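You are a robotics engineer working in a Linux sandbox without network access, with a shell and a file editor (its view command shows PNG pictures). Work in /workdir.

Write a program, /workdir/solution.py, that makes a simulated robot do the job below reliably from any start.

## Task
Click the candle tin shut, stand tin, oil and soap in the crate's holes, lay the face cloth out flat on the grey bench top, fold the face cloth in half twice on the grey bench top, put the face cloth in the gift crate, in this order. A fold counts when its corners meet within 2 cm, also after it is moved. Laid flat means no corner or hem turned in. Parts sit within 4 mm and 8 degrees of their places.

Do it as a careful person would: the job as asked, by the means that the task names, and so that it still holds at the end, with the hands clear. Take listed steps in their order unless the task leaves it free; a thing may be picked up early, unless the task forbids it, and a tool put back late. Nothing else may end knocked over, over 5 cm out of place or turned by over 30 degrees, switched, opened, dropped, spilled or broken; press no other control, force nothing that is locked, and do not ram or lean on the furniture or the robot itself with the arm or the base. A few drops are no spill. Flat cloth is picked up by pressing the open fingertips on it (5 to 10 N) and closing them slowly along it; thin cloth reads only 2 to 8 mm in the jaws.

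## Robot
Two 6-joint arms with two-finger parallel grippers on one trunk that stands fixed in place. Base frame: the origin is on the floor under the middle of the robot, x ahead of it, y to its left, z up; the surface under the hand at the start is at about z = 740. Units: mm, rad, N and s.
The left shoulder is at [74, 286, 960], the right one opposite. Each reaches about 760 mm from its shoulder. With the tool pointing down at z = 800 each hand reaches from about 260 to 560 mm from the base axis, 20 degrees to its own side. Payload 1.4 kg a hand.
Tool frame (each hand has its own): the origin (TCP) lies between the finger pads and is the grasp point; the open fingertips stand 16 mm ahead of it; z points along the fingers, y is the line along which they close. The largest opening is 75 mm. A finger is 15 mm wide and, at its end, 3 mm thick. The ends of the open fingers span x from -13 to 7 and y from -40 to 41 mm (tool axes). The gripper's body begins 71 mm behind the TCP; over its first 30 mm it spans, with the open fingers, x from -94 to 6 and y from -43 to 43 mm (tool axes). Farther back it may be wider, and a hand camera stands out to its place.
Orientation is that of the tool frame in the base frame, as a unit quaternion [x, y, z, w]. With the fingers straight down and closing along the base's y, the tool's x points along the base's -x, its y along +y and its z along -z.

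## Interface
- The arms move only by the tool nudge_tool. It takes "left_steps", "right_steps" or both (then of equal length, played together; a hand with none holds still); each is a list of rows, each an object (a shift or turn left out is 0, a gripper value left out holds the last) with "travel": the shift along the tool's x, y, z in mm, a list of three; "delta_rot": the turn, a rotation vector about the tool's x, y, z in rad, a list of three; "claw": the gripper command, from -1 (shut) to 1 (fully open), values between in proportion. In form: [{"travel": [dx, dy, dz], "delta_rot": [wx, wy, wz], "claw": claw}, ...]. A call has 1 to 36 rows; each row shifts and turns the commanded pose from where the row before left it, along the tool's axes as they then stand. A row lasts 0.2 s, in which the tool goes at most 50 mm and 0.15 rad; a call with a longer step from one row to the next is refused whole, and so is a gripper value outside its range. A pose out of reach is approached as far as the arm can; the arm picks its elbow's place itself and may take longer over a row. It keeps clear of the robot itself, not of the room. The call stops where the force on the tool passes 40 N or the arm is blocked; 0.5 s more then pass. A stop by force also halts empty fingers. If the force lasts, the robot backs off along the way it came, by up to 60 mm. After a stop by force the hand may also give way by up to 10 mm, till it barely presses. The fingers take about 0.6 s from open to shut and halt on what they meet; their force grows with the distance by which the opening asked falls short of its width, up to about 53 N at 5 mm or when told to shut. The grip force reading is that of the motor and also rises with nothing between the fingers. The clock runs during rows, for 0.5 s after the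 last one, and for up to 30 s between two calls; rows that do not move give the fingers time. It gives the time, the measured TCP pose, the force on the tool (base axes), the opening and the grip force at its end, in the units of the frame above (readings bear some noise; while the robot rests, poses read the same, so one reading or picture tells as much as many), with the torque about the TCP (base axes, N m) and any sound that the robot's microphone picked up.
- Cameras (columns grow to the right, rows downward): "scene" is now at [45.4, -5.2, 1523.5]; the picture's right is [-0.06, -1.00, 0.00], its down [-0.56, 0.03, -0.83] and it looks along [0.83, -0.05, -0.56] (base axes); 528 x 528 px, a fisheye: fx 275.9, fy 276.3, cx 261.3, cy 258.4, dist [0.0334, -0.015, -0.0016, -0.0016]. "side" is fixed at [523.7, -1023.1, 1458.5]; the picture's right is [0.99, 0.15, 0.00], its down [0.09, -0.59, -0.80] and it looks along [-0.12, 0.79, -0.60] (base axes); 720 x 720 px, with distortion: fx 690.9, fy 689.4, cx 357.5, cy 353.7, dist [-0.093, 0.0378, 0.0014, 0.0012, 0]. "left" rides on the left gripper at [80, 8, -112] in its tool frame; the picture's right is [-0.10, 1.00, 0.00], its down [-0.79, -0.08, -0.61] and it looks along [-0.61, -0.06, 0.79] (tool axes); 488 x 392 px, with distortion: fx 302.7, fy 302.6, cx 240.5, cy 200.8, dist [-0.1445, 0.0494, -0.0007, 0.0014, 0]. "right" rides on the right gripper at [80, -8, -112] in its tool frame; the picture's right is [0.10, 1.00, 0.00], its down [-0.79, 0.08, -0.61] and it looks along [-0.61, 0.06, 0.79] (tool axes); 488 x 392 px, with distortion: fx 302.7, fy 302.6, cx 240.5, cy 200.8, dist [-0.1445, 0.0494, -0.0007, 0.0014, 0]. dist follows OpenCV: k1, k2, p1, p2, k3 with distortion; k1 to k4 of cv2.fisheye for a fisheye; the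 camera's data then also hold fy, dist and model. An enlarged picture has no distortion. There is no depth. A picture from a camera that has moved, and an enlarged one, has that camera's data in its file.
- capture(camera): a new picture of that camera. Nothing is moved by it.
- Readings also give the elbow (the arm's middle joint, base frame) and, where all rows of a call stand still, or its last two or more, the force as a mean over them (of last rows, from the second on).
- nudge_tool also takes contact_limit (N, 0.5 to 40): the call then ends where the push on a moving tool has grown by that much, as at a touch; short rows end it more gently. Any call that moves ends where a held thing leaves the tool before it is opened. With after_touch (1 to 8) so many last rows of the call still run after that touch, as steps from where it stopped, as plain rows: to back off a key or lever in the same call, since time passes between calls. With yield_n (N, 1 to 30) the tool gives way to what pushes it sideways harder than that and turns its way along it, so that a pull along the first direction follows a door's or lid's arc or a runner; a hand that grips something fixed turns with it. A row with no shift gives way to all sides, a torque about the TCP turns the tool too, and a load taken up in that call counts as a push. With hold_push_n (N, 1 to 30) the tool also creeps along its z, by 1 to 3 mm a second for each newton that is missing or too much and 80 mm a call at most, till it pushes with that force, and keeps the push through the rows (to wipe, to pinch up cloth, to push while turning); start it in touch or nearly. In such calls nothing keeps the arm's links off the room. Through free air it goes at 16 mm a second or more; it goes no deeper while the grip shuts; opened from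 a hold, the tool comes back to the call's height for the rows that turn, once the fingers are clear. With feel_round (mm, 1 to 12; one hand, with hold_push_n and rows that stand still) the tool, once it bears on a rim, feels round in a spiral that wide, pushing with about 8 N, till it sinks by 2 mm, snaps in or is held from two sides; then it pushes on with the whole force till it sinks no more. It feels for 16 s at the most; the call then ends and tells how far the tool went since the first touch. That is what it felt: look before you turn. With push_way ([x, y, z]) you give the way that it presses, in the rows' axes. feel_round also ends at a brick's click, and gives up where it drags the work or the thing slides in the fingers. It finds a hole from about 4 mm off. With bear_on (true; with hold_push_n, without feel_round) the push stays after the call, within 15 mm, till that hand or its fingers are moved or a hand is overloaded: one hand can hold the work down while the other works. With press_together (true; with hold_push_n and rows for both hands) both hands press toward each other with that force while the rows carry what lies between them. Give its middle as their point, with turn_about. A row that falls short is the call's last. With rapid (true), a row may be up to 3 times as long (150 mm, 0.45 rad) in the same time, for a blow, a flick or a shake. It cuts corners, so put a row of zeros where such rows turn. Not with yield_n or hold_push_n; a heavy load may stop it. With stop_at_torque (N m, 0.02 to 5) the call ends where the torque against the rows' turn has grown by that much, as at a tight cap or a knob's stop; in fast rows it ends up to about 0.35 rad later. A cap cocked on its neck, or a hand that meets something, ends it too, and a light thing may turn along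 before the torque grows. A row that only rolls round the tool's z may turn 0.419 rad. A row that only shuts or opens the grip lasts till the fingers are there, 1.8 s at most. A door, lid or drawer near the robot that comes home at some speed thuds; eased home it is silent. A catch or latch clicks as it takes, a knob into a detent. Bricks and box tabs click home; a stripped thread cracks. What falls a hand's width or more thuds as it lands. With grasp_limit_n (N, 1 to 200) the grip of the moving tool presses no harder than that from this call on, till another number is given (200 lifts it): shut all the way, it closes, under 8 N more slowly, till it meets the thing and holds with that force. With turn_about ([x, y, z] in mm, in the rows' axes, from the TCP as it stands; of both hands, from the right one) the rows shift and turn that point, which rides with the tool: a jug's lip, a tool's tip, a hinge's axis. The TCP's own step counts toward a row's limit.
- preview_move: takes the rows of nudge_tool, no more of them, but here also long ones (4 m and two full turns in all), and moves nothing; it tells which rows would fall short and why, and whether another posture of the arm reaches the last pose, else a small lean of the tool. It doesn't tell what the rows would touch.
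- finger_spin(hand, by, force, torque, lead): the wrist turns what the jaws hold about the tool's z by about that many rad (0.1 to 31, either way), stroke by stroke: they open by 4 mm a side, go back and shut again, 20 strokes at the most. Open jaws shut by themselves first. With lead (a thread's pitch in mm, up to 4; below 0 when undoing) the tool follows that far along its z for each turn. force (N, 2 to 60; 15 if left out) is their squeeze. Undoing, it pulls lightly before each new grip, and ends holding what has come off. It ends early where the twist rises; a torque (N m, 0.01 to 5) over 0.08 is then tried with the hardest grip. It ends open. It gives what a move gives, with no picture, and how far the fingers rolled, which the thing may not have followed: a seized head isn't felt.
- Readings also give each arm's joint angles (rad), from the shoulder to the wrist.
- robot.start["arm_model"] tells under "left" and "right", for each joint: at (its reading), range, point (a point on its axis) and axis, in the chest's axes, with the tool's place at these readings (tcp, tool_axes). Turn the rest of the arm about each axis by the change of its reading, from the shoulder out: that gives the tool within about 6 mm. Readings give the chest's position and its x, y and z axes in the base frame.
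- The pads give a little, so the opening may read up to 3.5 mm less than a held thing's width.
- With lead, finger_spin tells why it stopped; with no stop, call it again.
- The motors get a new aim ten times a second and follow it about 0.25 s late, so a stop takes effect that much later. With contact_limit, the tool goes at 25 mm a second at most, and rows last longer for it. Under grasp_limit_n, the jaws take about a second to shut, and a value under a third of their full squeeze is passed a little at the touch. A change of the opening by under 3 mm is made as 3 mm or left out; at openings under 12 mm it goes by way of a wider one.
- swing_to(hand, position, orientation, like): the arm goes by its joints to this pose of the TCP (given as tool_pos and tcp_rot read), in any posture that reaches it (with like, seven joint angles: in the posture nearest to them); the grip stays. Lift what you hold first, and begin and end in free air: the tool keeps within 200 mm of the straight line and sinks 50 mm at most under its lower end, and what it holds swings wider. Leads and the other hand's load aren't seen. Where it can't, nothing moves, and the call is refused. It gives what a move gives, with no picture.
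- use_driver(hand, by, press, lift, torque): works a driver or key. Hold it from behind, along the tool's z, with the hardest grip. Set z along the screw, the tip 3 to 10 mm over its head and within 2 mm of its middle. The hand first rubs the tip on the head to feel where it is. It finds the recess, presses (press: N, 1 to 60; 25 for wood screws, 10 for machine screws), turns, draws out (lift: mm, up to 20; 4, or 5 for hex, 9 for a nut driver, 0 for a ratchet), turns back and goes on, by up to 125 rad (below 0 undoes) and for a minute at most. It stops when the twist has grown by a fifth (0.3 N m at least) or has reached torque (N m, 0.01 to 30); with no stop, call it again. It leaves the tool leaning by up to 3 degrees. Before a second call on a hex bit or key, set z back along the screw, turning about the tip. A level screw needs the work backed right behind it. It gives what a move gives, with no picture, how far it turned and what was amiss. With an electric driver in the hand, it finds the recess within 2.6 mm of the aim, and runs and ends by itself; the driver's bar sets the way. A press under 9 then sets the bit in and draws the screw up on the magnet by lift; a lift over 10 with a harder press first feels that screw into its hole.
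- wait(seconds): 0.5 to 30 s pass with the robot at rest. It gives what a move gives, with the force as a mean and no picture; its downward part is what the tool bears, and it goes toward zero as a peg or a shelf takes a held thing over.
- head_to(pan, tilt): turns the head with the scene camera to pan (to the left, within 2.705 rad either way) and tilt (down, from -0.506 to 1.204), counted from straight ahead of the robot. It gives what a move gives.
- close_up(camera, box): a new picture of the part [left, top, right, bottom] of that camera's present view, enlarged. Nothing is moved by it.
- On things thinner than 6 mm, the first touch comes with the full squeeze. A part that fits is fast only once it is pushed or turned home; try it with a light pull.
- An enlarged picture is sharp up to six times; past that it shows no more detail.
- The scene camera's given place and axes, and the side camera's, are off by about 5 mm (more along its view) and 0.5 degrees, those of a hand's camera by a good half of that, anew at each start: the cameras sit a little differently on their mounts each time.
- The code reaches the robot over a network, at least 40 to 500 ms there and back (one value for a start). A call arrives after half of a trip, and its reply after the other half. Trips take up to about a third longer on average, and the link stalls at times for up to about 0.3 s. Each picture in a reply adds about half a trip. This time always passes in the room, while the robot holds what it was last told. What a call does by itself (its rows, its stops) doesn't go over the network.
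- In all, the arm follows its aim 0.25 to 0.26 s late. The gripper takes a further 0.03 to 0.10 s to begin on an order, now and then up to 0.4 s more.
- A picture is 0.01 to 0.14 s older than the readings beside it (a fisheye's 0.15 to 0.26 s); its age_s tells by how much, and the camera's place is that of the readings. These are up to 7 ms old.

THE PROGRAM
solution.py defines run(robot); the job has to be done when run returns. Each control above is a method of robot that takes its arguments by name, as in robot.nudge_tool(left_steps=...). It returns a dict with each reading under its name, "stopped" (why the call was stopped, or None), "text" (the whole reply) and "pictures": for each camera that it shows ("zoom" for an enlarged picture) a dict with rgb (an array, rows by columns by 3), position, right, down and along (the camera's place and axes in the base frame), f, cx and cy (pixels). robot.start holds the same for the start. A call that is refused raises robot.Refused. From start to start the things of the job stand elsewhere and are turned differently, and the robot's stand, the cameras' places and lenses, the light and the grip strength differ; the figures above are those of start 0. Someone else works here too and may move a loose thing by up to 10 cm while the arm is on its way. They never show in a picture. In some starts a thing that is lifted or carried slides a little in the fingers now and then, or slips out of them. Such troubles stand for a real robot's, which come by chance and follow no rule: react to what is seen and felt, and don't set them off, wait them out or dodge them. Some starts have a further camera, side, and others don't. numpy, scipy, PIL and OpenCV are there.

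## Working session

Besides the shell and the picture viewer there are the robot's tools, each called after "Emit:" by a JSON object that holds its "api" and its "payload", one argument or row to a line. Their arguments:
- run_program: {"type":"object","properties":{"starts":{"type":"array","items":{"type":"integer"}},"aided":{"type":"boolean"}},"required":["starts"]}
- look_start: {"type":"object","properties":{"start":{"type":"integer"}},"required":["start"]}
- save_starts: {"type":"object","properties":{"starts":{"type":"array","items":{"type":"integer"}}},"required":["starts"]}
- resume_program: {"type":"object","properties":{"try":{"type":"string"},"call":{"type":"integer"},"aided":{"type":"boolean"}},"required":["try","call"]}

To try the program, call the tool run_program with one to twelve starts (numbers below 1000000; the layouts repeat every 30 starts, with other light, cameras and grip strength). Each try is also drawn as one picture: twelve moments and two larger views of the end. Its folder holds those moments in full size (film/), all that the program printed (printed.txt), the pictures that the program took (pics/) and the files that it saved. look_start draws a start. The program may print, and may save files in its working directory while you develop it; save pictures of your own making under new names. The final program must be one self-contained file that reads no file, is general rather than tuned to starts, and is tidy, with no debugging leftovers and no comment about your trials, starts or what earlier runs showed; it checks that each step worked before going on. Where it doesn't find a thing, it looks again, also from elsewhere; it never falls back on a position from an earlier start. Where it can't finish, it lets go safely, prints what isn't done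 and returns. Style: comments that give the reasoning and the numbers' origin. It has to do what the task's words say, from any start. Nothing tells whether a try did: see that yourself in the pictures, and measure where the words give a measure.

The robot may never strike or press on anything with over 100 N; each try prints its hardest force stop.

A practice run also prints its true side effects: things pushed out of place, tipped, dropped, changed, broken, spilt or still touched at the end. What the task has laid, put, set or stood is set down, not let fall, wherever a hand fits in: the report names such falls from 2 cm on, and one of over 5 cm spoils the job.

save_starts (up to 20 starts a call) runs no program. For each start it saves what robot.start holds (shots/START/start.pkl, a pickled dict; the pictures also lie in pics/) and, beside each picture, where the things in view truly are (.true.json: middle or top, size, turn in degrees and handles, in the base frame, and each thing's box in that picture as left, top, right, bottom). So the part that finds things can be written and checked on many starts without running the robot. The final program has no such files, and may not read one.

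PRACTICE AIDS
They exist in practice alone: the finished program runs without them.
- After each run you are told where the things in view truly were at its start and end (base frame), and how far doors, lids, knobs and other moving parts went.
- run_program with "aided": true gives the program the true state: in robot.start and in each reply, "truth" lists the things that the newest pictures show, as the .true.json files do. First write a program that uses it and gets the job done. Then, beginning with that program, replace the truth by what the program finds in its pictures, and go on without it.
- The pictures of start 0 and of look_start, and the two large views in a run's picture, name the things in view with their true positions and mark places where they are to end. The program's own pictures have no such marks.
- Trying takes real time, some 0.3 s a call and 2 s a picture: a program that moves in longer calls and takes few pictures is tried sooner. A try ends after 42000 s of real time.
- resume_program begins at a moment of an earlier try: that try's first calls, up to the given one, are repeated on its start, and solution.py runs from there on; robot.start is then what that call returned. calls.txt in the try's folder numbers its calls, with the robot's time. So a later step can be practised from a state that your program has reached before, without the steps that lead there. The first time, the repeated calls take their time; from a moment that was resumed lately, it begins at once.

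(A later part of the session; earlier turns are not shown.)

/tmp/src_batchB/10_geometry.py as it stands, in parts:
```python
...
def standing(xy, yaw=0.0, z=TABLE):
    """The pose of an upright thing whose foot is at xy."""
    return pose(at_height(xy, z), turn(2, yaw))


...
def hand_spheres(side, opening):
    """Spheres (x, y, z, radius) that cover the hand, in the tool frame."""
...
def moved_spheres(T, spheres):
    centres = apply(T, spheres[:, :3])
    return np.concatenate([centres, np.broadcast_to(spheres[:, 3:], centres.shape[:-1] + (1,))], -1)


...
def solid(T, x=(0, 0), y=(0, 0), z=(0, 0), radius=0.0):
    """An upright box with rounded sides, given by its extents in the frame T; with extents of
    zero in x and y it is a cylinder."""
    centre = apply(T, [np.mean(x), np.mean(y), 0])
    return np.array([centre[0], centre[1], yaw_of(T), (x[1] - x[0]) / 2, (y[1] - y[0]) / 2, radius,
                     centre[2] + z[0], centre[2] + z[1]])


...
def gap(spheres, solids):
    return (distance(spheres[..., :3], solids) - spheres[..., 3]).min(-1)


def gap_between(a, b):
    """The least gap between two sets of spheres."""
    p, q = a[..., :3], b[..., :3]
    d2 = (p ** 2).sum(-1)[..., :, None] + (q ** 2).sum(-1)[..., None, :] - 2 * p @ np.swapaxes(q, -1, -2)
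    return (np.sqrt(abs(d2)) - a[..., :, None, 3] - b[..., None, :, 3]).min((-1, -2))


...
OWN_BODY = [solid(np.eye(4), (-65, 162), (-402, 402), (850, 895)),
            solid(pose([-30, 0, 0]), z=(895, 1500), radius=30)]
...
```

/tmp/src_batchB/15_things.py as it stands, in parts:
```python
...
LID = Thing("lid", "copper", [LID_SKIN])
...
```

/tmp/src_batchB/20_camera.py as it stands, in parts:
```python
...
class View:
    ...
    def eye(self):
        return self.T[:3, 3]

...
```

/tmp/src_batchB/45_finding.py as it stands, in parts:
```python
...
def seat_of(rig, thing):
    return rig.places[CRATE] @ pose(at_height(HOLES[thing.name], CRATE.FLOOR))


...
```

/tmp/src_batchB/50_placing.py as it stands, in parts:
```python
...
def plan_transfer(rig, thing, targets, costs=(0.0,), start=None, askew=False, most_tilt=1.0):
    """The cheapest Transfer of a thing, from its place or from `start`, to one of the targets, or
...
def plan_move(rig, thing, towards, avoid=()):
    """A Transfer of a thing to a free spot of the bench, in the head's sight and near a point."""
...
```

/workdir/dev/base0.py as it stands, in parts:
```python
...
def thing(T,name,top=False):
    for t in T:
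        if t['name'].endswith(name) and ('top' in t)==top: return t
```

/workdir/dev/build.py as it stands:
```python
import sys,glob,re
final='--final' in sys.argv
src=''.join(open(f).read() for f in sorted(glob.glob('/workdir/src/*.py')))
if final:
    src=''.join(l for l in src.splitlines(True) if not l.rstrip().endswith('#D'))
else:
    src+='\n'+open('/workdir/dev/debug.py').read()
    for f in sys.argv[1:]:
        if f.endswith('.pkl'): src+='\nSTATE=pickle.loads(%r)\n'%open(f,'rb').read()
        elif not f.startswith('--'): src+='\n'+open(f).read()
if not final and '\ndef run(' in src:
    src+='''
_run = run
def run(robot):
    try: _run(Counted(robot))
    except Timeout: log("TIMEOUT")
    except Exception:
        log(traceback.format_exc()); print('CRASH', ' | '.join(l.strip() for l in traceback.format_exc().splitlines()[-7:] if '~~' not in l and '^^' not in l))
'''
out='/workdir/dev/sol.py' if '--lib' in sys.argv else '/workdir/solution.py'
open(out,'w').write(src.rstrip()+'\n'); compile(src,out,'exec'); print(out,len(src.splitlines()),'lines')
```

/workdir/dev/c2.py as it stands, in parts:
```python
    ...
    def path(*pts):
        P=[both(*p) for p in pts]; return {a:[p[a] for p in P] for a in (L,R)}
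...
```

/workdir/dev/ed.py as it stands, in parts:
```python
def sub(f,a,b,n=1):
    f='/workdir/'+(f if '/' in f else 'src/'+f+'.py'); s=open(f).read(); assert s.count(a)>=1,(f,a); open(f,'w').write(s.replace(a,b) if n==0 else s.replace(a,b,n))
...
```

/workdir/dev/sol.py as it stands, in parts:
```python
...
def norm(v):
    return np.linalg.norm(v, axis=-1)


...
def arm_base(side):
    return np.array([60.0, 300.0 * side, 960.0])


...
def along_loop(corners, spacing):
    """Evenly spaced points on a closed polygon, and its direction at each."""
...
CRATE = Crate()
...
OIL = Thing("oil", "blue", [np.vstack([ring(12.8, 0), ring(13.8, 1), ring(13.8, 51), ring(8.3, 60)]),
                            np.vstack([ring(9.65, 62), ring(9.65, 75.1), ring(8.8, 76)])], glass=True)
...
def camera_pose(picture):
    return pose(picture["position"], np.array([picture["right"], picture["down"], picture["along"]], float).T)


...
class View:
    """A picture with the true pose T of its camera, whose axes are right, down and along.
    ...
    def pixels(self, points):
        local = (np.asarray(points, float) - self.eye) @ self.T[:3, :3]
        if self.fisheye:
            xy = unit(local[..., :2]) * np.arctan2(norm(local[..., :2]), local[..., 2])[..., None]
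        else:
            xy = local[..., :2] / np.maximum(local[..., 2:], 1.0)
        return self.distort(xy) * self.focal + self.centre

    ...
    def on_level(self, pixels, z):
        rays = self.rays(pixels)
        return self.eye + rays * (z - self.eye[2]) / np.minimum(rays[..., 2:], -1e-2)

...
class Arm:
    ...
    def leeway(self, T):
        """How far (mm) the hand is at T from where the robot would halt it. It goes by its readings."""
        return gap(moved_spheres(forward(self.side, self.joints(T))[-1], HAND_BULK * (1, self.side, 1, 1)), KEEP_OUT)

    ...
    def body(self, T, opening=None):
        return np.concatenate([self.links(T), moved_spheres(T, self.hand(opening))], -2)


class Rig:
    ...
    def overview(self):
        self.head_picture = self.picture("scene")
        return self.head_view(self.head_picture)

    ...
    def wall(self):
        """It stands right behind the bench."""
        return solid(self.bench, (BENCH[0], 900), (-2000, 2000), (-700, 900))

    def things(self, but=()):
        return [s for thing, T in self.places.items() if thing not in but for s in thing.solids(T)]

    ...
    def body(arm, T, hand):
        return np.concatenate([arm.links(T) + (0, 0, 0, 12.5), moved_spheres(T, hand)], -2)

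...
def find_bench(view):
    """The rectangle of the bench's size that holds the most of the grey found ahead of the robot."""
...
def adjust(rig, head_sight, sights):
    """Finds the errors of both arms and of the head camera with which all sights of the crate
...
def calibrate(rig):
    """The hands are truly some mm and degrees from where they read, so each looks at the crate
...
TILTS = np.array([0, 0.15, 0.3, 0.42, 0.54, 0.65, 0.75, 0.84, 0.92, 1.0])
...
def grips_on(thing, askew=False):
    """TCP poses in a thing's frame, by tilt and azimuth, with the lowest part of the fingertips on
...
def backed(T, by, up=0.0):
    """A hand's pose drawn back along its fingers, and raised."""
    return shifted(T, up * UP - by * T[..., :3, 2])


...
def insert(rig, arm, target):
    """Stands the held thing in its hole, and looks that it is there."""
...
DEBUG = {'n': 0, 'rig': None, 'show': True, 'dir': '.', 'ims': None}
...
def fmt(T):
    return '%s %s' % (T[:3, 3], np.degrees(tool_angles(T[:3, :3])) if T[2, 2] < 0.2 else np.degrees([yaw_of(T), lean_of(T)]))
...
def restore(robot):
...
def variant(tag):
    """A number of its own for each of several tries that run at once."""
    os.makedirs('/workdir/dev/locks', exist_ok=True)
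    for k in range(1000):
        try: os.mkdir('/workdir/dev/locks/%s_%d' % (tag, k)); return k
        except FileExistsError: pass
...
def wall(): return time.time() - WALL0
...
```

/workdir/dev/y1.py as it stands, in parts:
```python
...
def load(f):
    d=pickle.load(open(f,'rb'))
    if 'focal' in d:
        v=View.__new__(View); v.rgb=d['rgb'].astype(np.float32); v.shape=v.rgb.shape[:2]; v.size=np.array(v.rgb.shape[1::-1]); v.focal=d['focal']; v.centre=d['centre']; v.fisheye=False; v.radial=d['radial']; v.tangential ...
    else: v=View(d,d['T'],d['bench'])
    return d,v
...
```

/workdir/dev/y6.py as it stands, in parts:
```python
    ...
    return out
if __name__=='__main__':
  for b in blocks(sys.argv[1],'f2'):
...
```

```bash
cd /workdir; sed -n 1,400p src/20_camera.py | grep -n "^def \|^class \|    def " ; sed -n '/^def fit_edges/,/^def best_rect/p;/^def snap_edges/,/^$/p' src/20_camera.py | head -110
```

```text
10:def camera_pose(picture):
14:def depth_in(mask):
19:def grown(mask, pixels):
23:def blobs(mask):
29:def painted(outlines, shape):
37:class View:
41:    def __init__(self, picture, T, bench=None, screens=()):
53:    def eye(self):
56:    def distort(self, xy):
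60:    def pixels(self, points):
68:    def rays(self, pixels):
77:    def on_level(self, pixels, z):
81:    def scale(self, point):
85:    def box(self, point, half):
91:    def within(self, pixels, margin=3):
94:    def sample(self, image, pixels):
100:    def silhouette(self, bodies):
103:    def over_bench(self, margin):
113:    def screened(self):
117:    def veiled(self):
122:    def tones(self):
134:    def mask(self, colour):
147:    def hidden(self, points, solids):
158:def slide(view, evidence, bodies, reach):
174:def slide_onto(view, evidence, thing, T, reach):
184:def edges_of(view, thing, T):
207:def visible_edges(view, thing, T, solids):
217:def snap_edges(view, thing, T, solids, reach):
231:def edge_offsets(view, evidence, pixels, normals, outer, window):
254:def fit_edges(view, thing, T, spread, solids=(), evidence=None, window=4.0):
262:    def moved(x):
291:def plan_view(view, image, centre, half, cell, z=TABLE):
300:def best_rectangle(scores, grid, half):
def snap_edges(view, thing, T, solids, reach):
    """The pose, level with T and within about `reach` mm of it, with the most of its edges on the
    picture's. A fit alone would take one edge of a thin wall for the other."""
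    points, pixels, normals, _ = visible_edges(view, thing, T, solids)
    if len(points) < 10:
        return T
    middle, light = apply(T, points.mean(0)), cv2.GaussianBlur(np.log(view.rgb.mean(2) + 8), (0, 0), 1.2)
    steps = np.linspace(-reach, reach, 41) * view.scale(middle)
    shifts = np.stack(np.meshgrid(steps, steps), -1).reshape(-1, 1, 2)
    slopes = abs((view.sample(np.dstack(np.gradient(light)[::-1]), pixels + shifts) * normals).sum(-1))
    best = shifts[np.argmax((slopes / (slopes + 0.03)).mean(1)), 0]
    return shifted(T, view.on_level(view.pixels(middle) + best, middle[2]) - middle)

def fit_edges(view, thing, T, spread, solids=(), evidence=None, window=4.0):
    """Refines a pose until the thing's edges lie on those of the picture. `spread` tells how far
    it may shift along (mm) and turn about (rad) its own axes. The wide first rounds follow the
    outline in `evidence`. Glass mirrors the bench at its foot and along its sides, so there only
    the upper part's colour counts, and the outline may seem 0.3 mm wider or narrower."""
    spread = np.maximum(np.r_[spread, 0.3 if thing.glass else 0], 1e-5)
    centre = pose(thing.middle)

    def moved(x):
        return T @ centre @ pose(x[..., :3], rotmat(x[..., 3:6])) @ inv(centre)

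    x = np.zeros(7)
    windows = [w for w in (20, 13, 8, 5, 4, 3, 2.5, 2, 1.5, 1.5, 1.2, 1, 1, 1) if w <= window]
    for w in windows:
        now, rough = moved(x), evidence is not None and w > 2.5
        points, _, _, outer = edges = visible_edges(view, thing, now, solids)
        keep = outer & (points[:, 2] > 40 * thing.glass - 1) | (not rough)
        points, pixels, normals, outer = [column[keep] for column in edges]
        if len(points) < 10:
            return Fit(now, 0.0, np.diag(spread[:6] ** 2))
        offsets, clear = edge_offsets(view, evidence if rough else None, pixels, normals, outer, w)
        nudged = view.pixels(apply(moved(x + np.diag(spread) * 1e-3), points))
        J = ((nudged - pixels) * normals).sum(-1).T * 1e3
        J[:, 6] = spread[6] * view.scale(now[:3, 3]) * outer
        offsets -= J[:, 6] * x[6] / spread[6]
        step = np.zeros(7)
        for _ in range(5):
            # Neighbouring points err alike, so each counts as if it were off by the window's width.
            weights = clear / (1 + ((offsets - J @ step) / (0.5 * w)) ** 2) / w ** 2 / (1 + 5 * thing.glass)
            doubt = inv((J.T * weights) @ J + np.eye(7))
            step = doubt @ ((J.T * weights) @ offsets - x / spread)
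        x += step * spread
        share = np.mean(clear * (abs(offsets - J @ step) < 0.7))
    show(view, apply(moved(x), points), thing.name, share)  #D
    return Fit(moved(x), share, (doubt * spread * spread[:, None])[:6, :6])


def plan_view(view, image, centre, half, cell, z=TABLE):
    """An image as seen from straight above: rows run along x, columns along y."""
    steps = np.arange(-half, half + cell / 2, cell)
    grid = at_height(np.stack(np.meshgrid(steps, steps, indexing="ij"), -1) + centre[:2], z)
    pixels = view.pixels(grid)
    values = view.sample(image, pixels)
    return (values.T * view.within(pixels, 0).T).T, grid


def best_rectangle(scores, grid, half):
```

```bash
cd /workdir; python3 dev/build.py --lib >/dev/null; cat > dev/cal1.py <<'E'
# replays the survey's pictures of a run and saves the sights
import sys,glob,json,pickle,os; sys.path.insert(0,'/workdir/dev')
import sol; from sol import *
from PIL import Image
def pics(run):
    F=sorted(f for f in glob.glob(f'/workdir/runs/{run}/pics/*.json') if not os.path.basename(f).startswith('000'))
    for f in F:
        d=json.load(open(f)); d['rgb']=np.array(Image.open(f[:-5]+'.png').convert('RGB')); yield f.split('_')[-1][:-5],d
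def replay(run):
    sol.STATE=pickle.load(open(f'/workdir/runs/{run}/state_cal.pkl','rb'))
    class R: start={}
    rig=restore(R); DEBUG['rig']=None; DEBUG['show']=False; G=pics(run)
    rig.picture=lambda camera,box=None: next(G)[1]
    rig.travel=lambda *a,**k: None
    rig.head_error=np.zeros(6); rig.bench=None; rig.places={}
    for a in rig.arms: a.errors=np.zeros(15); a.opening=75.
    sol.viewpoints=lambda rig,arm,n: [None]*n
    rig.bench=find_bench(rig.overview()); calibrate(rig); return rig
if __name__=='__main__':
    sol.log=lambda *a: None
    out={}
    for run in sorted(os.path.basename(os.path.dirname(f)) for f in glob.glob('/workdir/runs/03[57]_*/state_cal.pkl')):
        try: rig=replay(run)
        except Exception as e: print(run,'fail',repr(e)); continue
        out[run]=(DEBUG['sights'],rig.places[CRATE]); f=DEBUG['fun']; print(run,round(.5*(f**2).sum(),1),flush=True)
    pickle.dump(out,open('/tmp/sights.pkl','wb'))
E
time python3 dev/cal1.py
```

```text
035_start31 30.4
035_start38 22.4
035_start39 18.6
035_start41 26.7
035_start42 32.4
035_start45 26.9
035_start46 31.7
035_start48 57.6
035_start49 29.8
035_start53 16.6
035_start57 23.8
035_start65 50.7
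037_start62 22.3
037_start66 16.3
037_start68 29.0
037_start72 32.9
037_start73 20.9
037_start79 31.8
037_start80 27.0
037_start82 77.8
037_start84 24.9
037_start85 105.9
037_start88 21.6
037_start95 21.7
real	1m50.959s
user	1m49.001s
sys	0m1.736s
```

```bash
cd /workdir; cat > dev/cal2.py <<'E'
import sys; sys.path.insert(0,'/workdir/dev')
import sol; from sol import *
import pickle
sol.log=lambda *a: None
D=pickle.load(open('/tmp/sights.pkl','rb'))
def setup(run):
    sol.STATE=pickle.load(open(f'/workdir/runs/{run}/state_cal.pkl','rb'))
    class R: start={}
    rig=restore(R); DEBUG['rig']=None
    (hs,ss,hp,gm),crate=D[run]; rig.head_picture=hp; return rig,hs,dict(zip(rig.arms,ss))
def fresh(rig):
    rig.head_error=np.zeros(6)
    for a in rig.arms: a.errors=np.zeros(15)
def cost(): return .5*(DEBUG['fun']**2).sum()
if __name__=='__main__':
  for run in ['037_start85','037_start82','035_start48','035_start65','037_start72']:
    rig,hs,S=setup(run); fresh(rig); adjust(rig,hs,S); print(run,'fresh',round(cost(),1)); f=DEBUG['fun']; k=6; print('  head',f[:6])
    for a in rig.arms:
        n=len(S[a]); m=f[k:k+6*n].reshape(n,6); k+=6*n; nr=sum(int(norm(r)>0) for s in S[a] for r in s[1]); r=f[k:k+3*nr].reshape(-1,3); k+=3*nr
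        print('  ',a.name,norm(m).round(1),'rays',norm(r).round(1))
    out=[]
    for a in rig.arms:
        for i in range(len(S[a])):
            S2=dict(S); S2[a]=S[a][:i]+S[a][i+1:]; fresh(rig); adjust(rig,hs,S2); out.append(round(cost()))
    print('   leave one out',out)
E
time python3 dev/cal2.py
```

```text
037_start85 fresh 105.9
  head [ 0.1 -0.  -0.1  0.   0.1  0.2]
   left [2.3 1.2 1.7 2.  2.1] rays [0.4 0.1 0.3 0.4 0.3 0.4 0.2 0.3]
   right [6.  8.2 6.5 2.7 2.8] rays [0.3 0.5 0.9 0.6 0.4 0.5 0.7 0.7]
   leave one out [102, 105, 104, 103, 103, 80, 26, 79, 98, 96]
037_start82 fresh 77.8
  head [ 0.  -0.1 -0.1  0.   0.1 -0.1]
   left [2.2 1.8 2.3 0.8 1. ] rays [9.8 0.3 0.6 0.5 0.5 1.2 0.3 0.3]
   right [3.1 0.8 1.5 2.1 1.7] rays [0.3 0.1 0.8 0.2 0.4 0.3 0.6 0.5 0.4]
   leave one out [24, 75, 74, 76, 77, 71, 77, 76, 74, 75]
035_start48 fresh 57.6
  head [-0.1  0.  -0.2 -0.1 -0.4 -0. ]
   left [1.1 1.  0.6 1.1 0.7] rays [8.7 0.2 0.5 0.4 0.4 0.7 0.4 1.1 0.3]
   right [2.1 0.7 1.2 2.6 1.5] rays [0.2 0.5 0.2 0.3 0.2 0.4 0.5 0.8 0.7 0.4]
   leave one out [17, 57, 57, 56, 56, 53, 57, 56, 52, 55]
035_start65 fresh 50.7
  head [-0.   0.  -0.1 -0.2 -0.2 -0.2]
   left [1.3 2.5 2.  1.9 1. ] rays [0.4 0.3 0.6 0.3 0.2 0.4 0.4 0.5 0.2]
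   right [0.7 1.  0.8 0.7 0.6] rays [1.  0.3 0.7 1.  0.7 0.6 0.6 8.  0.5]
   leave one out [49, 46, 48, 48, 50, 49, 50, 49, 50, 17]
037_start72 fresh 32.9
  head [ 0.  -0.   0.   0.  -0.1 -0.2]
   left [1.2 1.8 1.2 1.2 1.9] rays [0.8 0.4 0.3 0.3 0.3 0.6 0.3 0.4]
   right [2.7 1.5 1.5 1.8 2.3] rays [0.3 0.4 0.5 0.4 0.2 0.8 0.4 0.4 0.3]
   leave one out [31, 30, 32, 32, 30, 26, 31, 31, 30, 29]
real	0m19.882s
user	0m19.:00s
sys	0m0.068s
```

```bash
cd /workdir; grep -H "seat crate" runs/03[2-7]*/log.txt | awk '$5<0.72' | sed 's/runs.//; s/.log.txt://' | cut -c1-100 | grep -v start85; cat > /tmp/t1.py <<'E'
import sys; sys.path.insert(0,'/workdir/dev')
import sol; from sol import *
import pickle
def load(run,tag):
    sol.STATE=pickle.load(open(f'/workdir/runs/{run}/state_{tag}.pkl','rb'))
    class R: start={}
    rig=restore(R); DEBUG['rig']=None; return rig
def why(rig,thing):
    T=rig.places[thing]@grips_on(thing); op=min(2*thing.radius+14,75)
    for arm in rig.arms:
        slack = np.minimum(arm.slack(T), np.minimum(arm.slack(backed(T, 0, 35)), arm.slack(backed(T, 55, 25))))
        print(arm.name,'slack best by tilt',slack.max(1).round(2).tolist(), 'direct', arm.slack(T).max(1).round(2).tolist())
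        hand=hand_spheres(arm.side,op); solids=rig.things([thing])+rig.cloth+[rig.wall()]
        for k in range(len(TILTS)):
            for j in np.nonzero((slack[k]>0.04)&(abs(T[k,:,2,1])<.1))[0]:
                t=T[k,j]; body=arm.body(t,op)
                print('  ',k,j*15,'room %.0f own %.0f lee %.0f self %.0f | back %.0f lee %.0f %.0f'%(gap(body,solids),gap(body[4:],OWN_BODY),arm.leeway(t),gap_between(body[:3],body[12:]),gap(moved_spheres(backed(t,30,8),hand),solids),arm.leeway(backed(t,0,10)),arm.leeway(backed(t,50,12))))
if __name__=='__main__':
    np.set_printoptions(precision=2)
    rig=load('037_start66','filled'); print({k.name:v[:3,3] for k,v in rig.places.items()}); rig.cloth=[]; rig.places[OIL]=standing((211.5,-227.4),0); 
    import io,contextlib
    f=io.StringIO()
    with contextlib.redirect_stdout(f): why(rig,OIL)
    L=f.getvalue().splitlines(); i=[k for k,l in enumerate(L) if l.startswith('right')][0]; print('\n'.join(L[:4]+L[i:i+1]+L[i+1::3]))
E
python3 /tmp/t1.py; grep -n "OWN_BODY\|KEEP_OUT\|HAND_BULK\|JOINT_RANGE" src/10_geometry.py; sed -n '/^OWN_BODY/,/^def hand_spheres/p' src/10_geometry.py | head -40
```

```text
037_start68 348.4 seat crate 0.57 shift [-5.6  2.  -2.7] [0.  0.4]
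037_start68 364.2 seat crate 0.70 shift [-1.8 -1.9 -2.3] [-0.1  0.6]
037_start68 375.7 seat crate 0.49 shift [-13.1  14.   -3.9] [-0.1  3.3]
037_start68 388.5 seat crate 0.68 shift [17.7 -9.5  3.9] [0.  3.5]
037_start72 151.6 seat crate 0.71 shift [-10.4   0.5  -5.3] [0.4 0.7]
037_start84 245.7 seat crate 0.55 shift [ 1.7  4.8 -0.2] [-0.7  1.1]
037_start84 248.5 seat crate 0.59 shift [ 4.4  6.9 -0.2] [-0.6  1.3]
037_start84 331.4 seat crate 0.52 shift [-9.  -3.4  1.2] [0.6 1.4]
{'crate': array([ 503.48, -376.93,  740.  ]), 'soap': array([ 311.19, -267.63,  740.  ]), 'tin': array([ 601.51, -436.89,  745.  ])}
left slack best by tilt [-0.19, -0.21, 0.08, 0.56, 0.84, 1.04, 1.2, 1.17, 1.06, 0.97] direct [-0.05, -0.19, 0.23, 0.62, 0.89, 1.08, 1.23, 1.29, 1.19, 1.03]
   2 285 room 60 own 1 lee -21 self 211 | back 79 lee -18 1
   2 300 room 62 own -21 lee -19 self 212 | back 83 lee -16 0
   3 240 room 61 own -16 lee -28 self 268 | back 71 lee -22 7
right slack best by tilt [0.49, 0.36, 0.33, 0.32, 0.29, 0.24, 0.18, 0.11, 0.02, -0.07] direct [0.49, 0.36, 0.35, 0.35, 0.34, 0.3, 0.26, 0.22, 0.22, 0.17]
   0 0 room 57 own -4 lee 12 self 75 | back 83 lee 13 16
   0 45 room 57 own -4 lee 2 self 77 | back 74 lee 3 14
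   0 90 room 61 own 4 lee -22 self 112 | back 74 lee -21 -1
   0 135 room 71 own -33 lee -65 self 89 | back 82 lee -60 -16
   0 285 room 56 own 6 lee -13 self 93 | back 74 lee -12 5
   0 330 room 58 own -4 lee 8 self 103 | back 84 lee 8 18
   1 15 room 60 own -17 lee -13 self 77 | back 84 lee -14 -21
   1 60 room 60 own -13 lee -11 self 100 | back 75 lee -9 5
   1 105 room 63 own -14 lee -30 self 98 | back 73 lee -26 -2
   1 270 room 60 own 4 lee -21 self 88 | back 75 lee -20 1
   1 315 room 61 own -17 lee -6 self 100 | back 85 lee -4 7
   2 0 room 70 own -33 lee -11 self 92 | back 93 lee -9 -9
   2 45 room 60 own -33 lee -14 self 92 | back 79 lee -12 -13
   2 90 room 61 own 4 lee -21 self 93 | back 72 lee -19 1
   2 285 room 60 own -8 lee -19 self 94 | back 79 lee -17 0
   2 330 room 70 own -33 lee -12 self 93 | back 93 lee -11 -2
   3 15 room 67 own -36 lee -39 self 80 | back 90 lee -39 -51
   3 60 room 61 own -27 lee -21 self 82 | back 77 lee -19 -6
   3 105 room 62 own -8 lee -21 self 92 | back 70 lee -19 4
   3 315 room 67 own -36 lee -21 self 90 | back 91 lee -19 -9
   4 0 room 73 own -29 lee -31 self 71 | back 98 lee -29 -23
   4 90 room 60 own 4 lee -21 self 85 | back 70 lee -19 -0
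   4 330 room 74 own -29 lee -30 self 82 | back 99 lee -28 -20
   5 90 room 60 own 4 lee -21 self 84 | back 68 lee -19 -1
   5 345 room 80 own -28 lee -41 self 71 | back 106 lee -38 -33
   6 330 room 76 own -24 lee -47 self 79 | back 104 lee -44 -38
136:JOINT_RANGE = np.array([[-2.583, 3.019], [-1.536, 2.059], [0.42, 3.054],
257:OWN_BODY = [solid(np.eye(4), (-65, 162), (-402, 402), (850, 895)),
261:HAND_BULK = np.array([(-22, 0, -26, 68), (-34, 0, -67, 86), (-67, 0, -71, 82), (-46, 0, -169, 63), (88, 8, -134, 31)], float)
262:KEEP_OUT = [solid(np.eye(4), (-65, 149), (-421, 421), (839, 857)),
OWN_BODY = [solid(np.eye(4), (-65, 162), (-402, 402), (850, 895)),
            solid(pose([-30, 0, 0]), z=(895, 1500), radius=30)]
# The robot halts a hand well before it meets the plate or an arm's foot: where these spheres round
# the left hand would touch these solids. Both are fitted to what preview_move refuses.
HAND_BULK = np.array([(-22, 0, -26, 68), (-34, 0, -67, 86), (-67, 0, -71, 82), (-46, 0, -169, 63), (88, 8, -134, 31)], float)
KEEP_OUT = [solid(np.eye(4), (-65, 149), (-421, 421), (839, 857)),
            *(solid(pose(arm_base(side)), z=(-110, 48), radius=47) for side in (1, -1))]
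```

```bash
cd /workdir; cat > /tmp/t2.py <<'E'
import sys; sys.path.insert(0,'/workdir/dev')
import sol; from sol import *
import pickle; from util import *
S=pickle.load(open('/workdir/shots/0/start.pkl','rb')); p=S['pictures']['side']; v=View(p,camera_pose(p)); im=cv2.resize(np.ascontiguousarray(p['rgb']),None,fx=4,fy=4,interpolation=cv2.INTER_CUBIC)
for (x0,x1),(y0,y1),zs,c in [((-65,162),(-402,402),(850,895),(255,0,0)),((-65,149),(-421,421),(839,857),(0,255,0))]:
    for z in zs:
        P=along_loop(np.array([(x0,y0,z),(x1,y0,z),(x1,y1,z),(x0,y1,z)],float),12)[0]
        for q in v.pixels(P): cv2.circle(im,(int(q[0]*4+1.5),int(q[1]*4+1.5)),1,c,-1)
c=v.pixels(np.array([100,-200,860.]))*4; x,y=int(c[0]),int(c[1]); Image.fromarray(im[max(y-550,0):y+450,max(x-500,0):x+600]).save('/workdir/dev/m1.png')
print(hand_spheres(-1,45).round())
E
python3 /tmp/t2.py
```

```text
[[   4.  -24.   14.    2.]
 [   4.   24.   14.    2.]
 [  -6.  -24.   14.    2.]
 [  -6.   24.   14.    2.]
 [   4.  -25.    7.    2.]
 [   4.   25.    7.    2.]
 [  -4.  -25.    7.    2.]
 [  -4.   25.    7.    2.]
 [ -11.  -25.    7.    2.]
 [ -11.   25.    7.    2.]
 [   3.  -25.   -2.    3.]
 [   3.   25.   -2.    3.]
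 [  -4.  -25.   -2.    3.]
 [  -4.   25.   -2.    3.]
 [ -11.  -25.   -2.    3.]
 [ -11.   25.   -2.    3.]
 [ -18.  -25.   -2.    3.]
 [ -18.   25.   -2.    3.]
 [   2.  -26.  -12.    4.]
 [   2.   26.  -12.    4.]
 [  -5.  -26.  -12.    4.]
 [  -5.   26.  -12.    4.]
 [ -12.  -26.  -12.    4.]
 [ -12.   26.  -12.    4.]
 [ -19.  -26.  -12.    4.]
 [ -19.   26.  -12.    4.]
 [ -26.  -26.  -12.    4.]
 [ -26.   26.  -12.    4.]
 [   0.  -28.  -22.    6.]
 [   0.   28.  -22.    6.]
 [ -11.  -28.  -22.    6.]
 [ -11.   28.  -22.    6.]
 [ -22.  -28.  -22.    6.]
 [ -22.   28.  -22.    6.]
 [ -33.  -28.  -22.    6.]
 [ -33.   28.  -22.    6.]
 [  -2.  -31.  -33.    8.]
 [  -2.   31.  -33.    8.]
 [ -15.  -31.  -33.    8.]
 [ -15.   31.  -33.    8.]
 [ -28.  -31.  -33.    8.]
 [ -28.   31.  -33.    8.]
 [ -41.  -31.  -33.    8.]
 [ -41.   31.  -33.    8.]
 [  -5.  -33.  -45.   11.]
 [  -5.   33.  -45.   11.]
 [ -21.  -33.  -45.   11.]
 [ -21.   33.  -45.   11.]
 [ -38.  -33.  -45.   11.]
 [ -38.   33.  -45.   11.]
 [ -54.  -33.  -45.   11.]
 [ -54.   33.  -45.   11.]
 [  -6.  -35.  -56.   12.]
 [  -6.   35.  -56.   12.]
 [ -25.  -35.  -56.   12.]
 [ -25.   35.  -56.   12.]
 [ -44.  -35.  -56.   12.]
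 [ -44.   35.  -56.   12.]
 [ -63.  -35.  -56.   12.]
 [ -63.   35.  -56.   12.]
 [ -82.  -35.  -56.   12.]
 [ -82.   35.  -56.   12.]
 [  -6.  -31.  -77.   14.]
 [  -6.  -10.  -77.   14.]
 [  -6.   10.  -77.   14.]
 [  -6.   31.  -77.   14.]
 [ -31.  -31.  -77.   14.]
 [ -31.  -10.  -77.   14.]
 [ -31.   10.  -77.   14.]
 [ -31.   31.  -77.   14.]
 [ -56.  -31.  -77.   14.]
 [ -56.  -10.  -77.   14.]
 [ -56.   10.  -77.   14.]
 [ -56.   31.  -77.   14.]
 [ -82.  -31.  -77.   14.]
 [ -82.  -10.  -77.   14.]
 [ -82.   10.  -77.   14.]
 [ -82.   31.  -77.   14.]
 [ -44.    0. -105.   31.]
 [ -44.    0. -135.   31.]
 [ -44.    0. -165.   31.]
 [ -80.    0.  -98.   18.]
 [   0.   -6. -119.    8.]
 [  20.   -6. -119.    8.]
 [  40.   -6. -119.    8.]
 [  60.   -6. -119.    8.]
 [  84.   -8. -118.   19.]]
```

View /workdir/dev/m1.png

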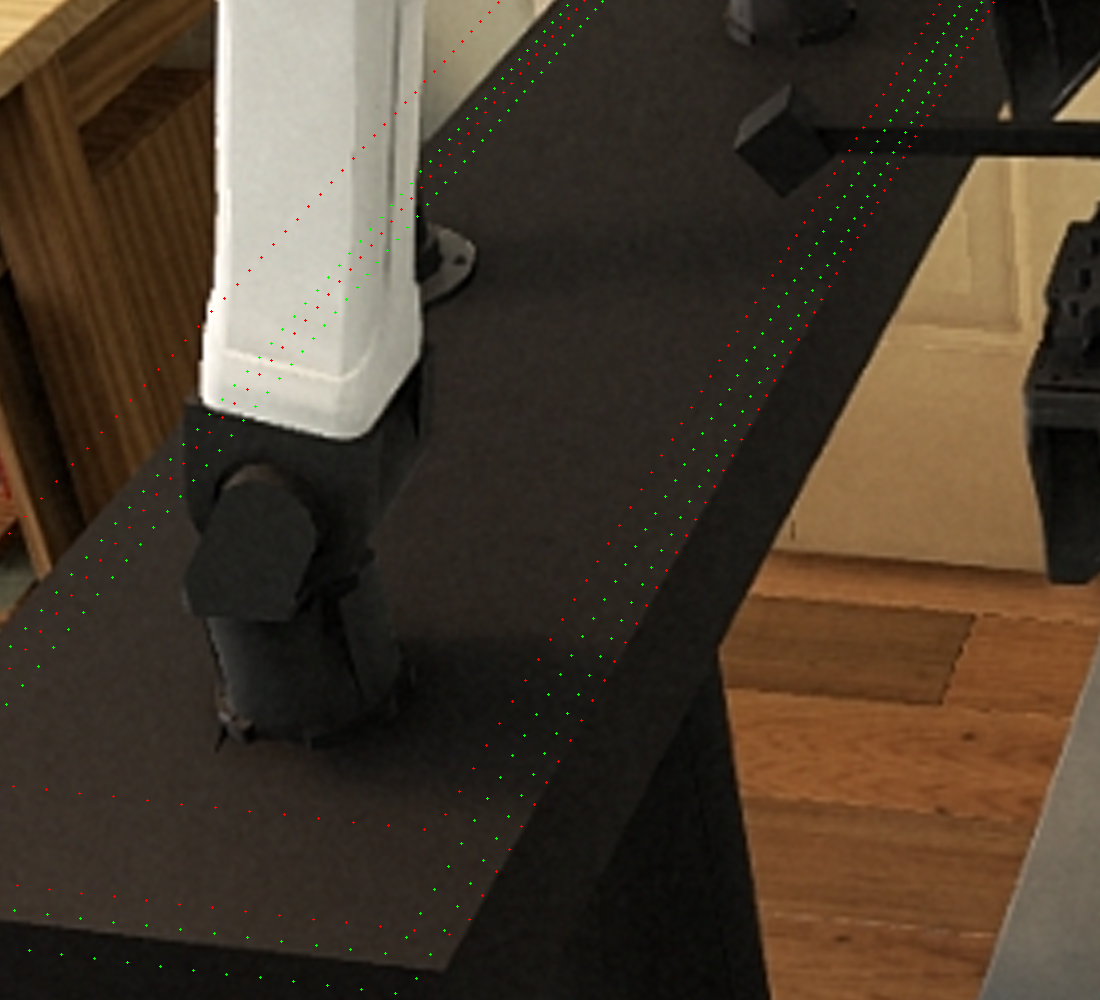

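```bash
cd /workdir; cat > /tmp/t3.py <<'E'
import sys,json; sys.path.insert(0,'/workdir/dev')
import sol; from sol import *
import pickle; from util import *
S=pickle.load(open('/workdir/shots/0/start.pkl','rb')); p=S['pictures']['side']; v=View(p,camera_pose(p))
c=v.pixels(np.array([100,-200,860.]))*4; x,y=int(c[0]),int(c[1]); o=np.array([max(x-500,0),max(y-550,0)])
for name,q in (('corner',(445,968)),('front',(975,160)),('left edge',(0,920)),('back',(0,625)),('back2',(555,0)),('low',(600,880)),('low2',(720,645)),('foot',(310,745))):
    px=(np.array(q)+o-1.5)/4; print(name,[v.on_level(px,z)[:2].round().tolist() for z in (895,870,850,830,810,790)])
d=json.load(open('/workdir/runs/037_start66/pics/006_scene.json')); d['rgb']=np.array(Image.open('/workdir/runs/037_start66/pics/006_scene.png').convert('RGB')); h=View(d,camera_pose(d)); print(h.eye)
im=cv2.resize(d['rgb'],None,fx=3,fy=3,interpolation=cv2.INTER_CUBIC); im=(255*(im/255.)**.6).astype(np.uint8)
for (x0,x1),(y0,y1),zs,c in [((-65,162),(-402,402),(895,),(255,0,0)),((-65,175),(-420,420),(842,),(0,255,0))]:
    for z in zs:
        P=along_loop(np.array([(x0,y0,z),(x1,y0,z),(x1,y1,z),(x0,y1,z)],float),12)[0]
        for q in h.pixels(P): cv2.circle(im,(int(q[0]*3+1),int(q[1]*3+1)),1,c,-1)
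Image.fromarray(im[650:1450,100:1500]).save('/workdir/dev/m1.png'); print(arm_base(1))
E
python3 /tmp/t3.py
```

```text
corner [[190.0, -462.0], [175.0, -438.0], [163.0, -418.0], [151.0, -398.0], [139.0, -378.0], [127.0, -358.0]]
front [[222.0, 87.0], [208.0, 136.0], [198.0, 175.0], [187.0, 215.0], [176.0, 254.0], [166.0, 293.0]]
left edge [[43.0, -464.0], [21.0, -439.0], [4.0, -419.0], [-13.0, -399.0], [-30.0, -379.0], [-47.0, -360.0]]
back [[-38.0, -318.0], [-63.0, -287.0], [-83.0, -262.0], [-103.0, -237.0], [-123.0, -212.0], [-143.0, -187.0]]
back2 [[-37.0, 238.0], [-62.0, 294.0], [-82.0, 339.0], [-102.0, 384.0], [-122.0, 428.0], [-141.0, 473.0]]
low [[222.0, -417.0], [209.0, -390.0], [198.0, -368.0], [188.0, -347.0], [177.0, -325.0], [166.0, -304.0]]
low2 [[222.0, -292.0], [208.0, -259.0], [198.0, -233.0], [187.0, -207.0], [176.0, -181.0], [166.0, -155.0]]
foot [[103.0, -366.0], [84.0, -337.0], [69.0, -314.0], [54.0, -291.0], [39.0, -267.0], [24.0, -244.0]]
[  24.9  -10.5 1489.9]
[ 60. 300. 960.]
```

View /workdir/dev/m1.png

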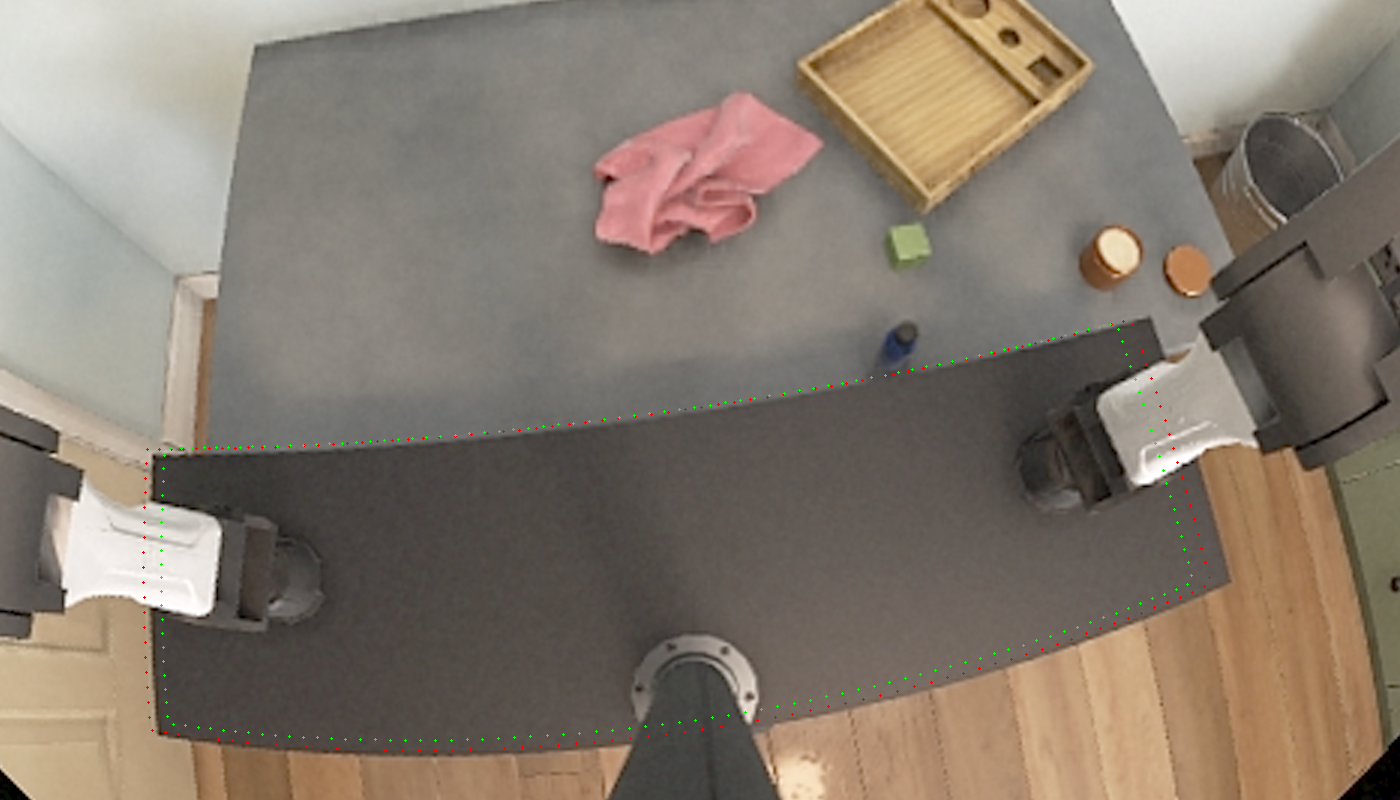

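```bash
cd /workdir; cat dev/ed.py; sed -n 250,264p src/10_geometry.py; python3 - <<'E'
import sys; sys.path.insert(0,'/workdir/dev')
from ed import *
sub('10_geometry','solid(np.eye(4), (-65, 162), (-402, 402), (850, 895))','solid(np.eye(4), (-70, 170), (-425, 425), (800, 860))')
sub('10_geometry','z=(895, 1500), radius=30','z=(860, 1500), radius=30')
E
python3 dev/build.py --lib >/dev/null; cat > /tmp/t4.py <<'E'
import sys; sys.path.insert(0,'/tmp')
from t1 import *
rig=load('037_start66','filled'); rig.cloth=[]; rig.places[OIL]=standing((211.5,-227.4),0)
p=plan_transfer(rig,OIL,[seat_of(rig,OIL)]); print(p and (p.arm.name,fmt(rig.places[OIL]@p.take),p.cost))
rig=load('037_start95','filled'); print({k.name:v[:3,3] for k,v in rig.places.items()})
p=plan_move(rig,LID,np.array([350,-240,0.])); print(p and (p.arm.name,fmt(rig.places[LID]@p.take),p.cost))
import io,contextlib
f=io.StringIO()
with contextlib.redirect_stdout(f): why(rig,LID)
L=f.getvalue().splitlines(); i=[k for k,l in enumerate(L) if l.startswith('right')][0]; print('\n'.join(L[:1]+L[i:i+24]))
E
python3 /tmp/t4.py
```

```text
def sub(f,a,b,n=1):
    f='/workdir/'+(f if '/' in f else 'src/'+f+'.py'); s=open(f).read(); assert s.count(a)>=1,(f,a); open(f,'w').write(s.replace(a,b) if n==0 else s.replace(a,b,n))
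def cut(f,a,b,new):
    """replace from the start of a up to the start of b (None: the end)"""
    f='/workdir/'+(f if '/' in f else 'src/'+f+'.py'); s=open(f).read(); i=s.index(a); j=len(s) if b is None else s.index(b,i+1); open(f,'w').write(s[:i]+new+s[j:])
    """The least gap between two sets of spheres."""
    p, q = a[..., :3], b[..., :3]
    d2 = (p ** 2).sum(-1)[..., :, None] + (q ** 2).sum(-1)[..., None, :] - 2 * p @ np.swapaxes(q, -1, -2)
    return (np.sqrt(abs(d2)) - a[..., :, None, 3] - b[..., None, :, 3]).min((-1, -2))


# The robot's own shoulder plate and mast, measured in its head camera's picture.
OWN_BODY = [solid(np.eye(4), (-65, 162), (-402, 402), (850, 895)),
            solid(pose([-30, 0, 0]), z=(895, 1500), radius=30)]
# The robot halts a hand well before it meets the plate or an arm's foot: where these spheres round
# the left hand would touch these solids. Both are fitted to what preview_move refuses.
HAND_BULK = np.array([(-22, 0, -26, 68), (-34, 0, -67, 86), (-67, 0, -71, 82), (-46, 0, -169, 63), (88, 8, -134, 31)], float)
KEEP_OUT = [solid(np.eye(4), (-65, 149), (-421, 421), (839, 857)),
            *(solid(pose(arm_base(side)), z=(-110, 48), radius=47) for side in (1, -1))]
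('right', '[ 211.5 -227.4  792. ] [0. 0. 0.]', np.float64(0.2798051606847086))
{'crate': array([ 514.9, -393.5,  740. ]), 'oil': array([ 290.8, -381.3,  740. ]), 'soap': array([ 297.7, -466.8,  740. ]), 'open tin': array([ 269. , -239.5,  740. ]), 'lid': array([ 236.6, -378.5,  740. ])}
None
left slack best by tilt [-0.32, -0.35, -0.31, -0.28, -0.25, -0.23, -0.2, -0.18, -0.01, 0.32] direct [-0.31, -0.34, -0.31, -0.28, -0.25, -0.22, -0.2, -0.18, -0.01, 0.32]
right slack best by tilt [0.53, 0.38, 0.36, 0.34, 0.3, 0.26, 0.19, 0.12, 0.12, 0.02] direct [0.53, 0.38, 0.37, 0.37, 0.36, 0.32, 0.27, 0.3, 0.23, 0.23]
   0 0 room 6 own -3 lee 3 self 110 | back 21 lee 13 38
   0 15 room 2 own -3 lee 3 self 124 | back 9 lee 13 36
   0 30 room -10 own -2 lee 8 self 134 | back -3 lee 17 32
   0 45 room -20 own 12 lee 23 self 128 | back -8 lee 23 27
   0 60 room -20 own 15 lee 17 self 120 | back -7 lee 16 20
   0 75 room -15 own 10 lee 8 self 112 | back -3 lee 7 12
   0 90 room -13 own 4 lee -0 self 104 | back -3 lee -1 4
   0 210 room 25 own -33 lee -51 self 101 | back 25 lee -53 -37
   0 225 room 15 own -27 lee -40 self 108 | back 15 lee -41 -29
   0 240 room 3 own -17 lee -24 self 116 | back 5 lee -25 -16
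   0 255 room -9 own -4 lee -7 self 124 | back -3 lee -8 -2
   0 270 room -16 own 7 lee 2 self 131 | back -3 lee 1 6
   0 285 room -19 own 11 lee 11 self 122 | back -5 lee 10 15
   0 300 room -18 own 3 lee 14 self 109 | back -10 lee 18 22
   0 315 room -14 own -3 lee 5 self 100 | back -3 lee 15 27
   0 330 room -1 own -3 lee 3 self 97 | back 5 lee 13 24
   0 345 room 6 own -3 lee 3 self 101 | back 18 lee 13 31
   1 0 room 14 own -16 lee -11 self 121 | back 28 lee -1 21
   1 15 room 3 own -16 lee -11 self 125 | back 16 lee -1 20
   1 30 room -10 own -4 lee -2 self 122 | back 6 lee 6 19
   1 45 room -21 own 15 lee 15 self 119 | back -1 lee 15 16
   1 60 room -17 own 11 lee 11 self 115 | back -6 lee 10 13
   1 75 room -15 own 7 lee 5 self 111 | back -3 lee 5 10
```

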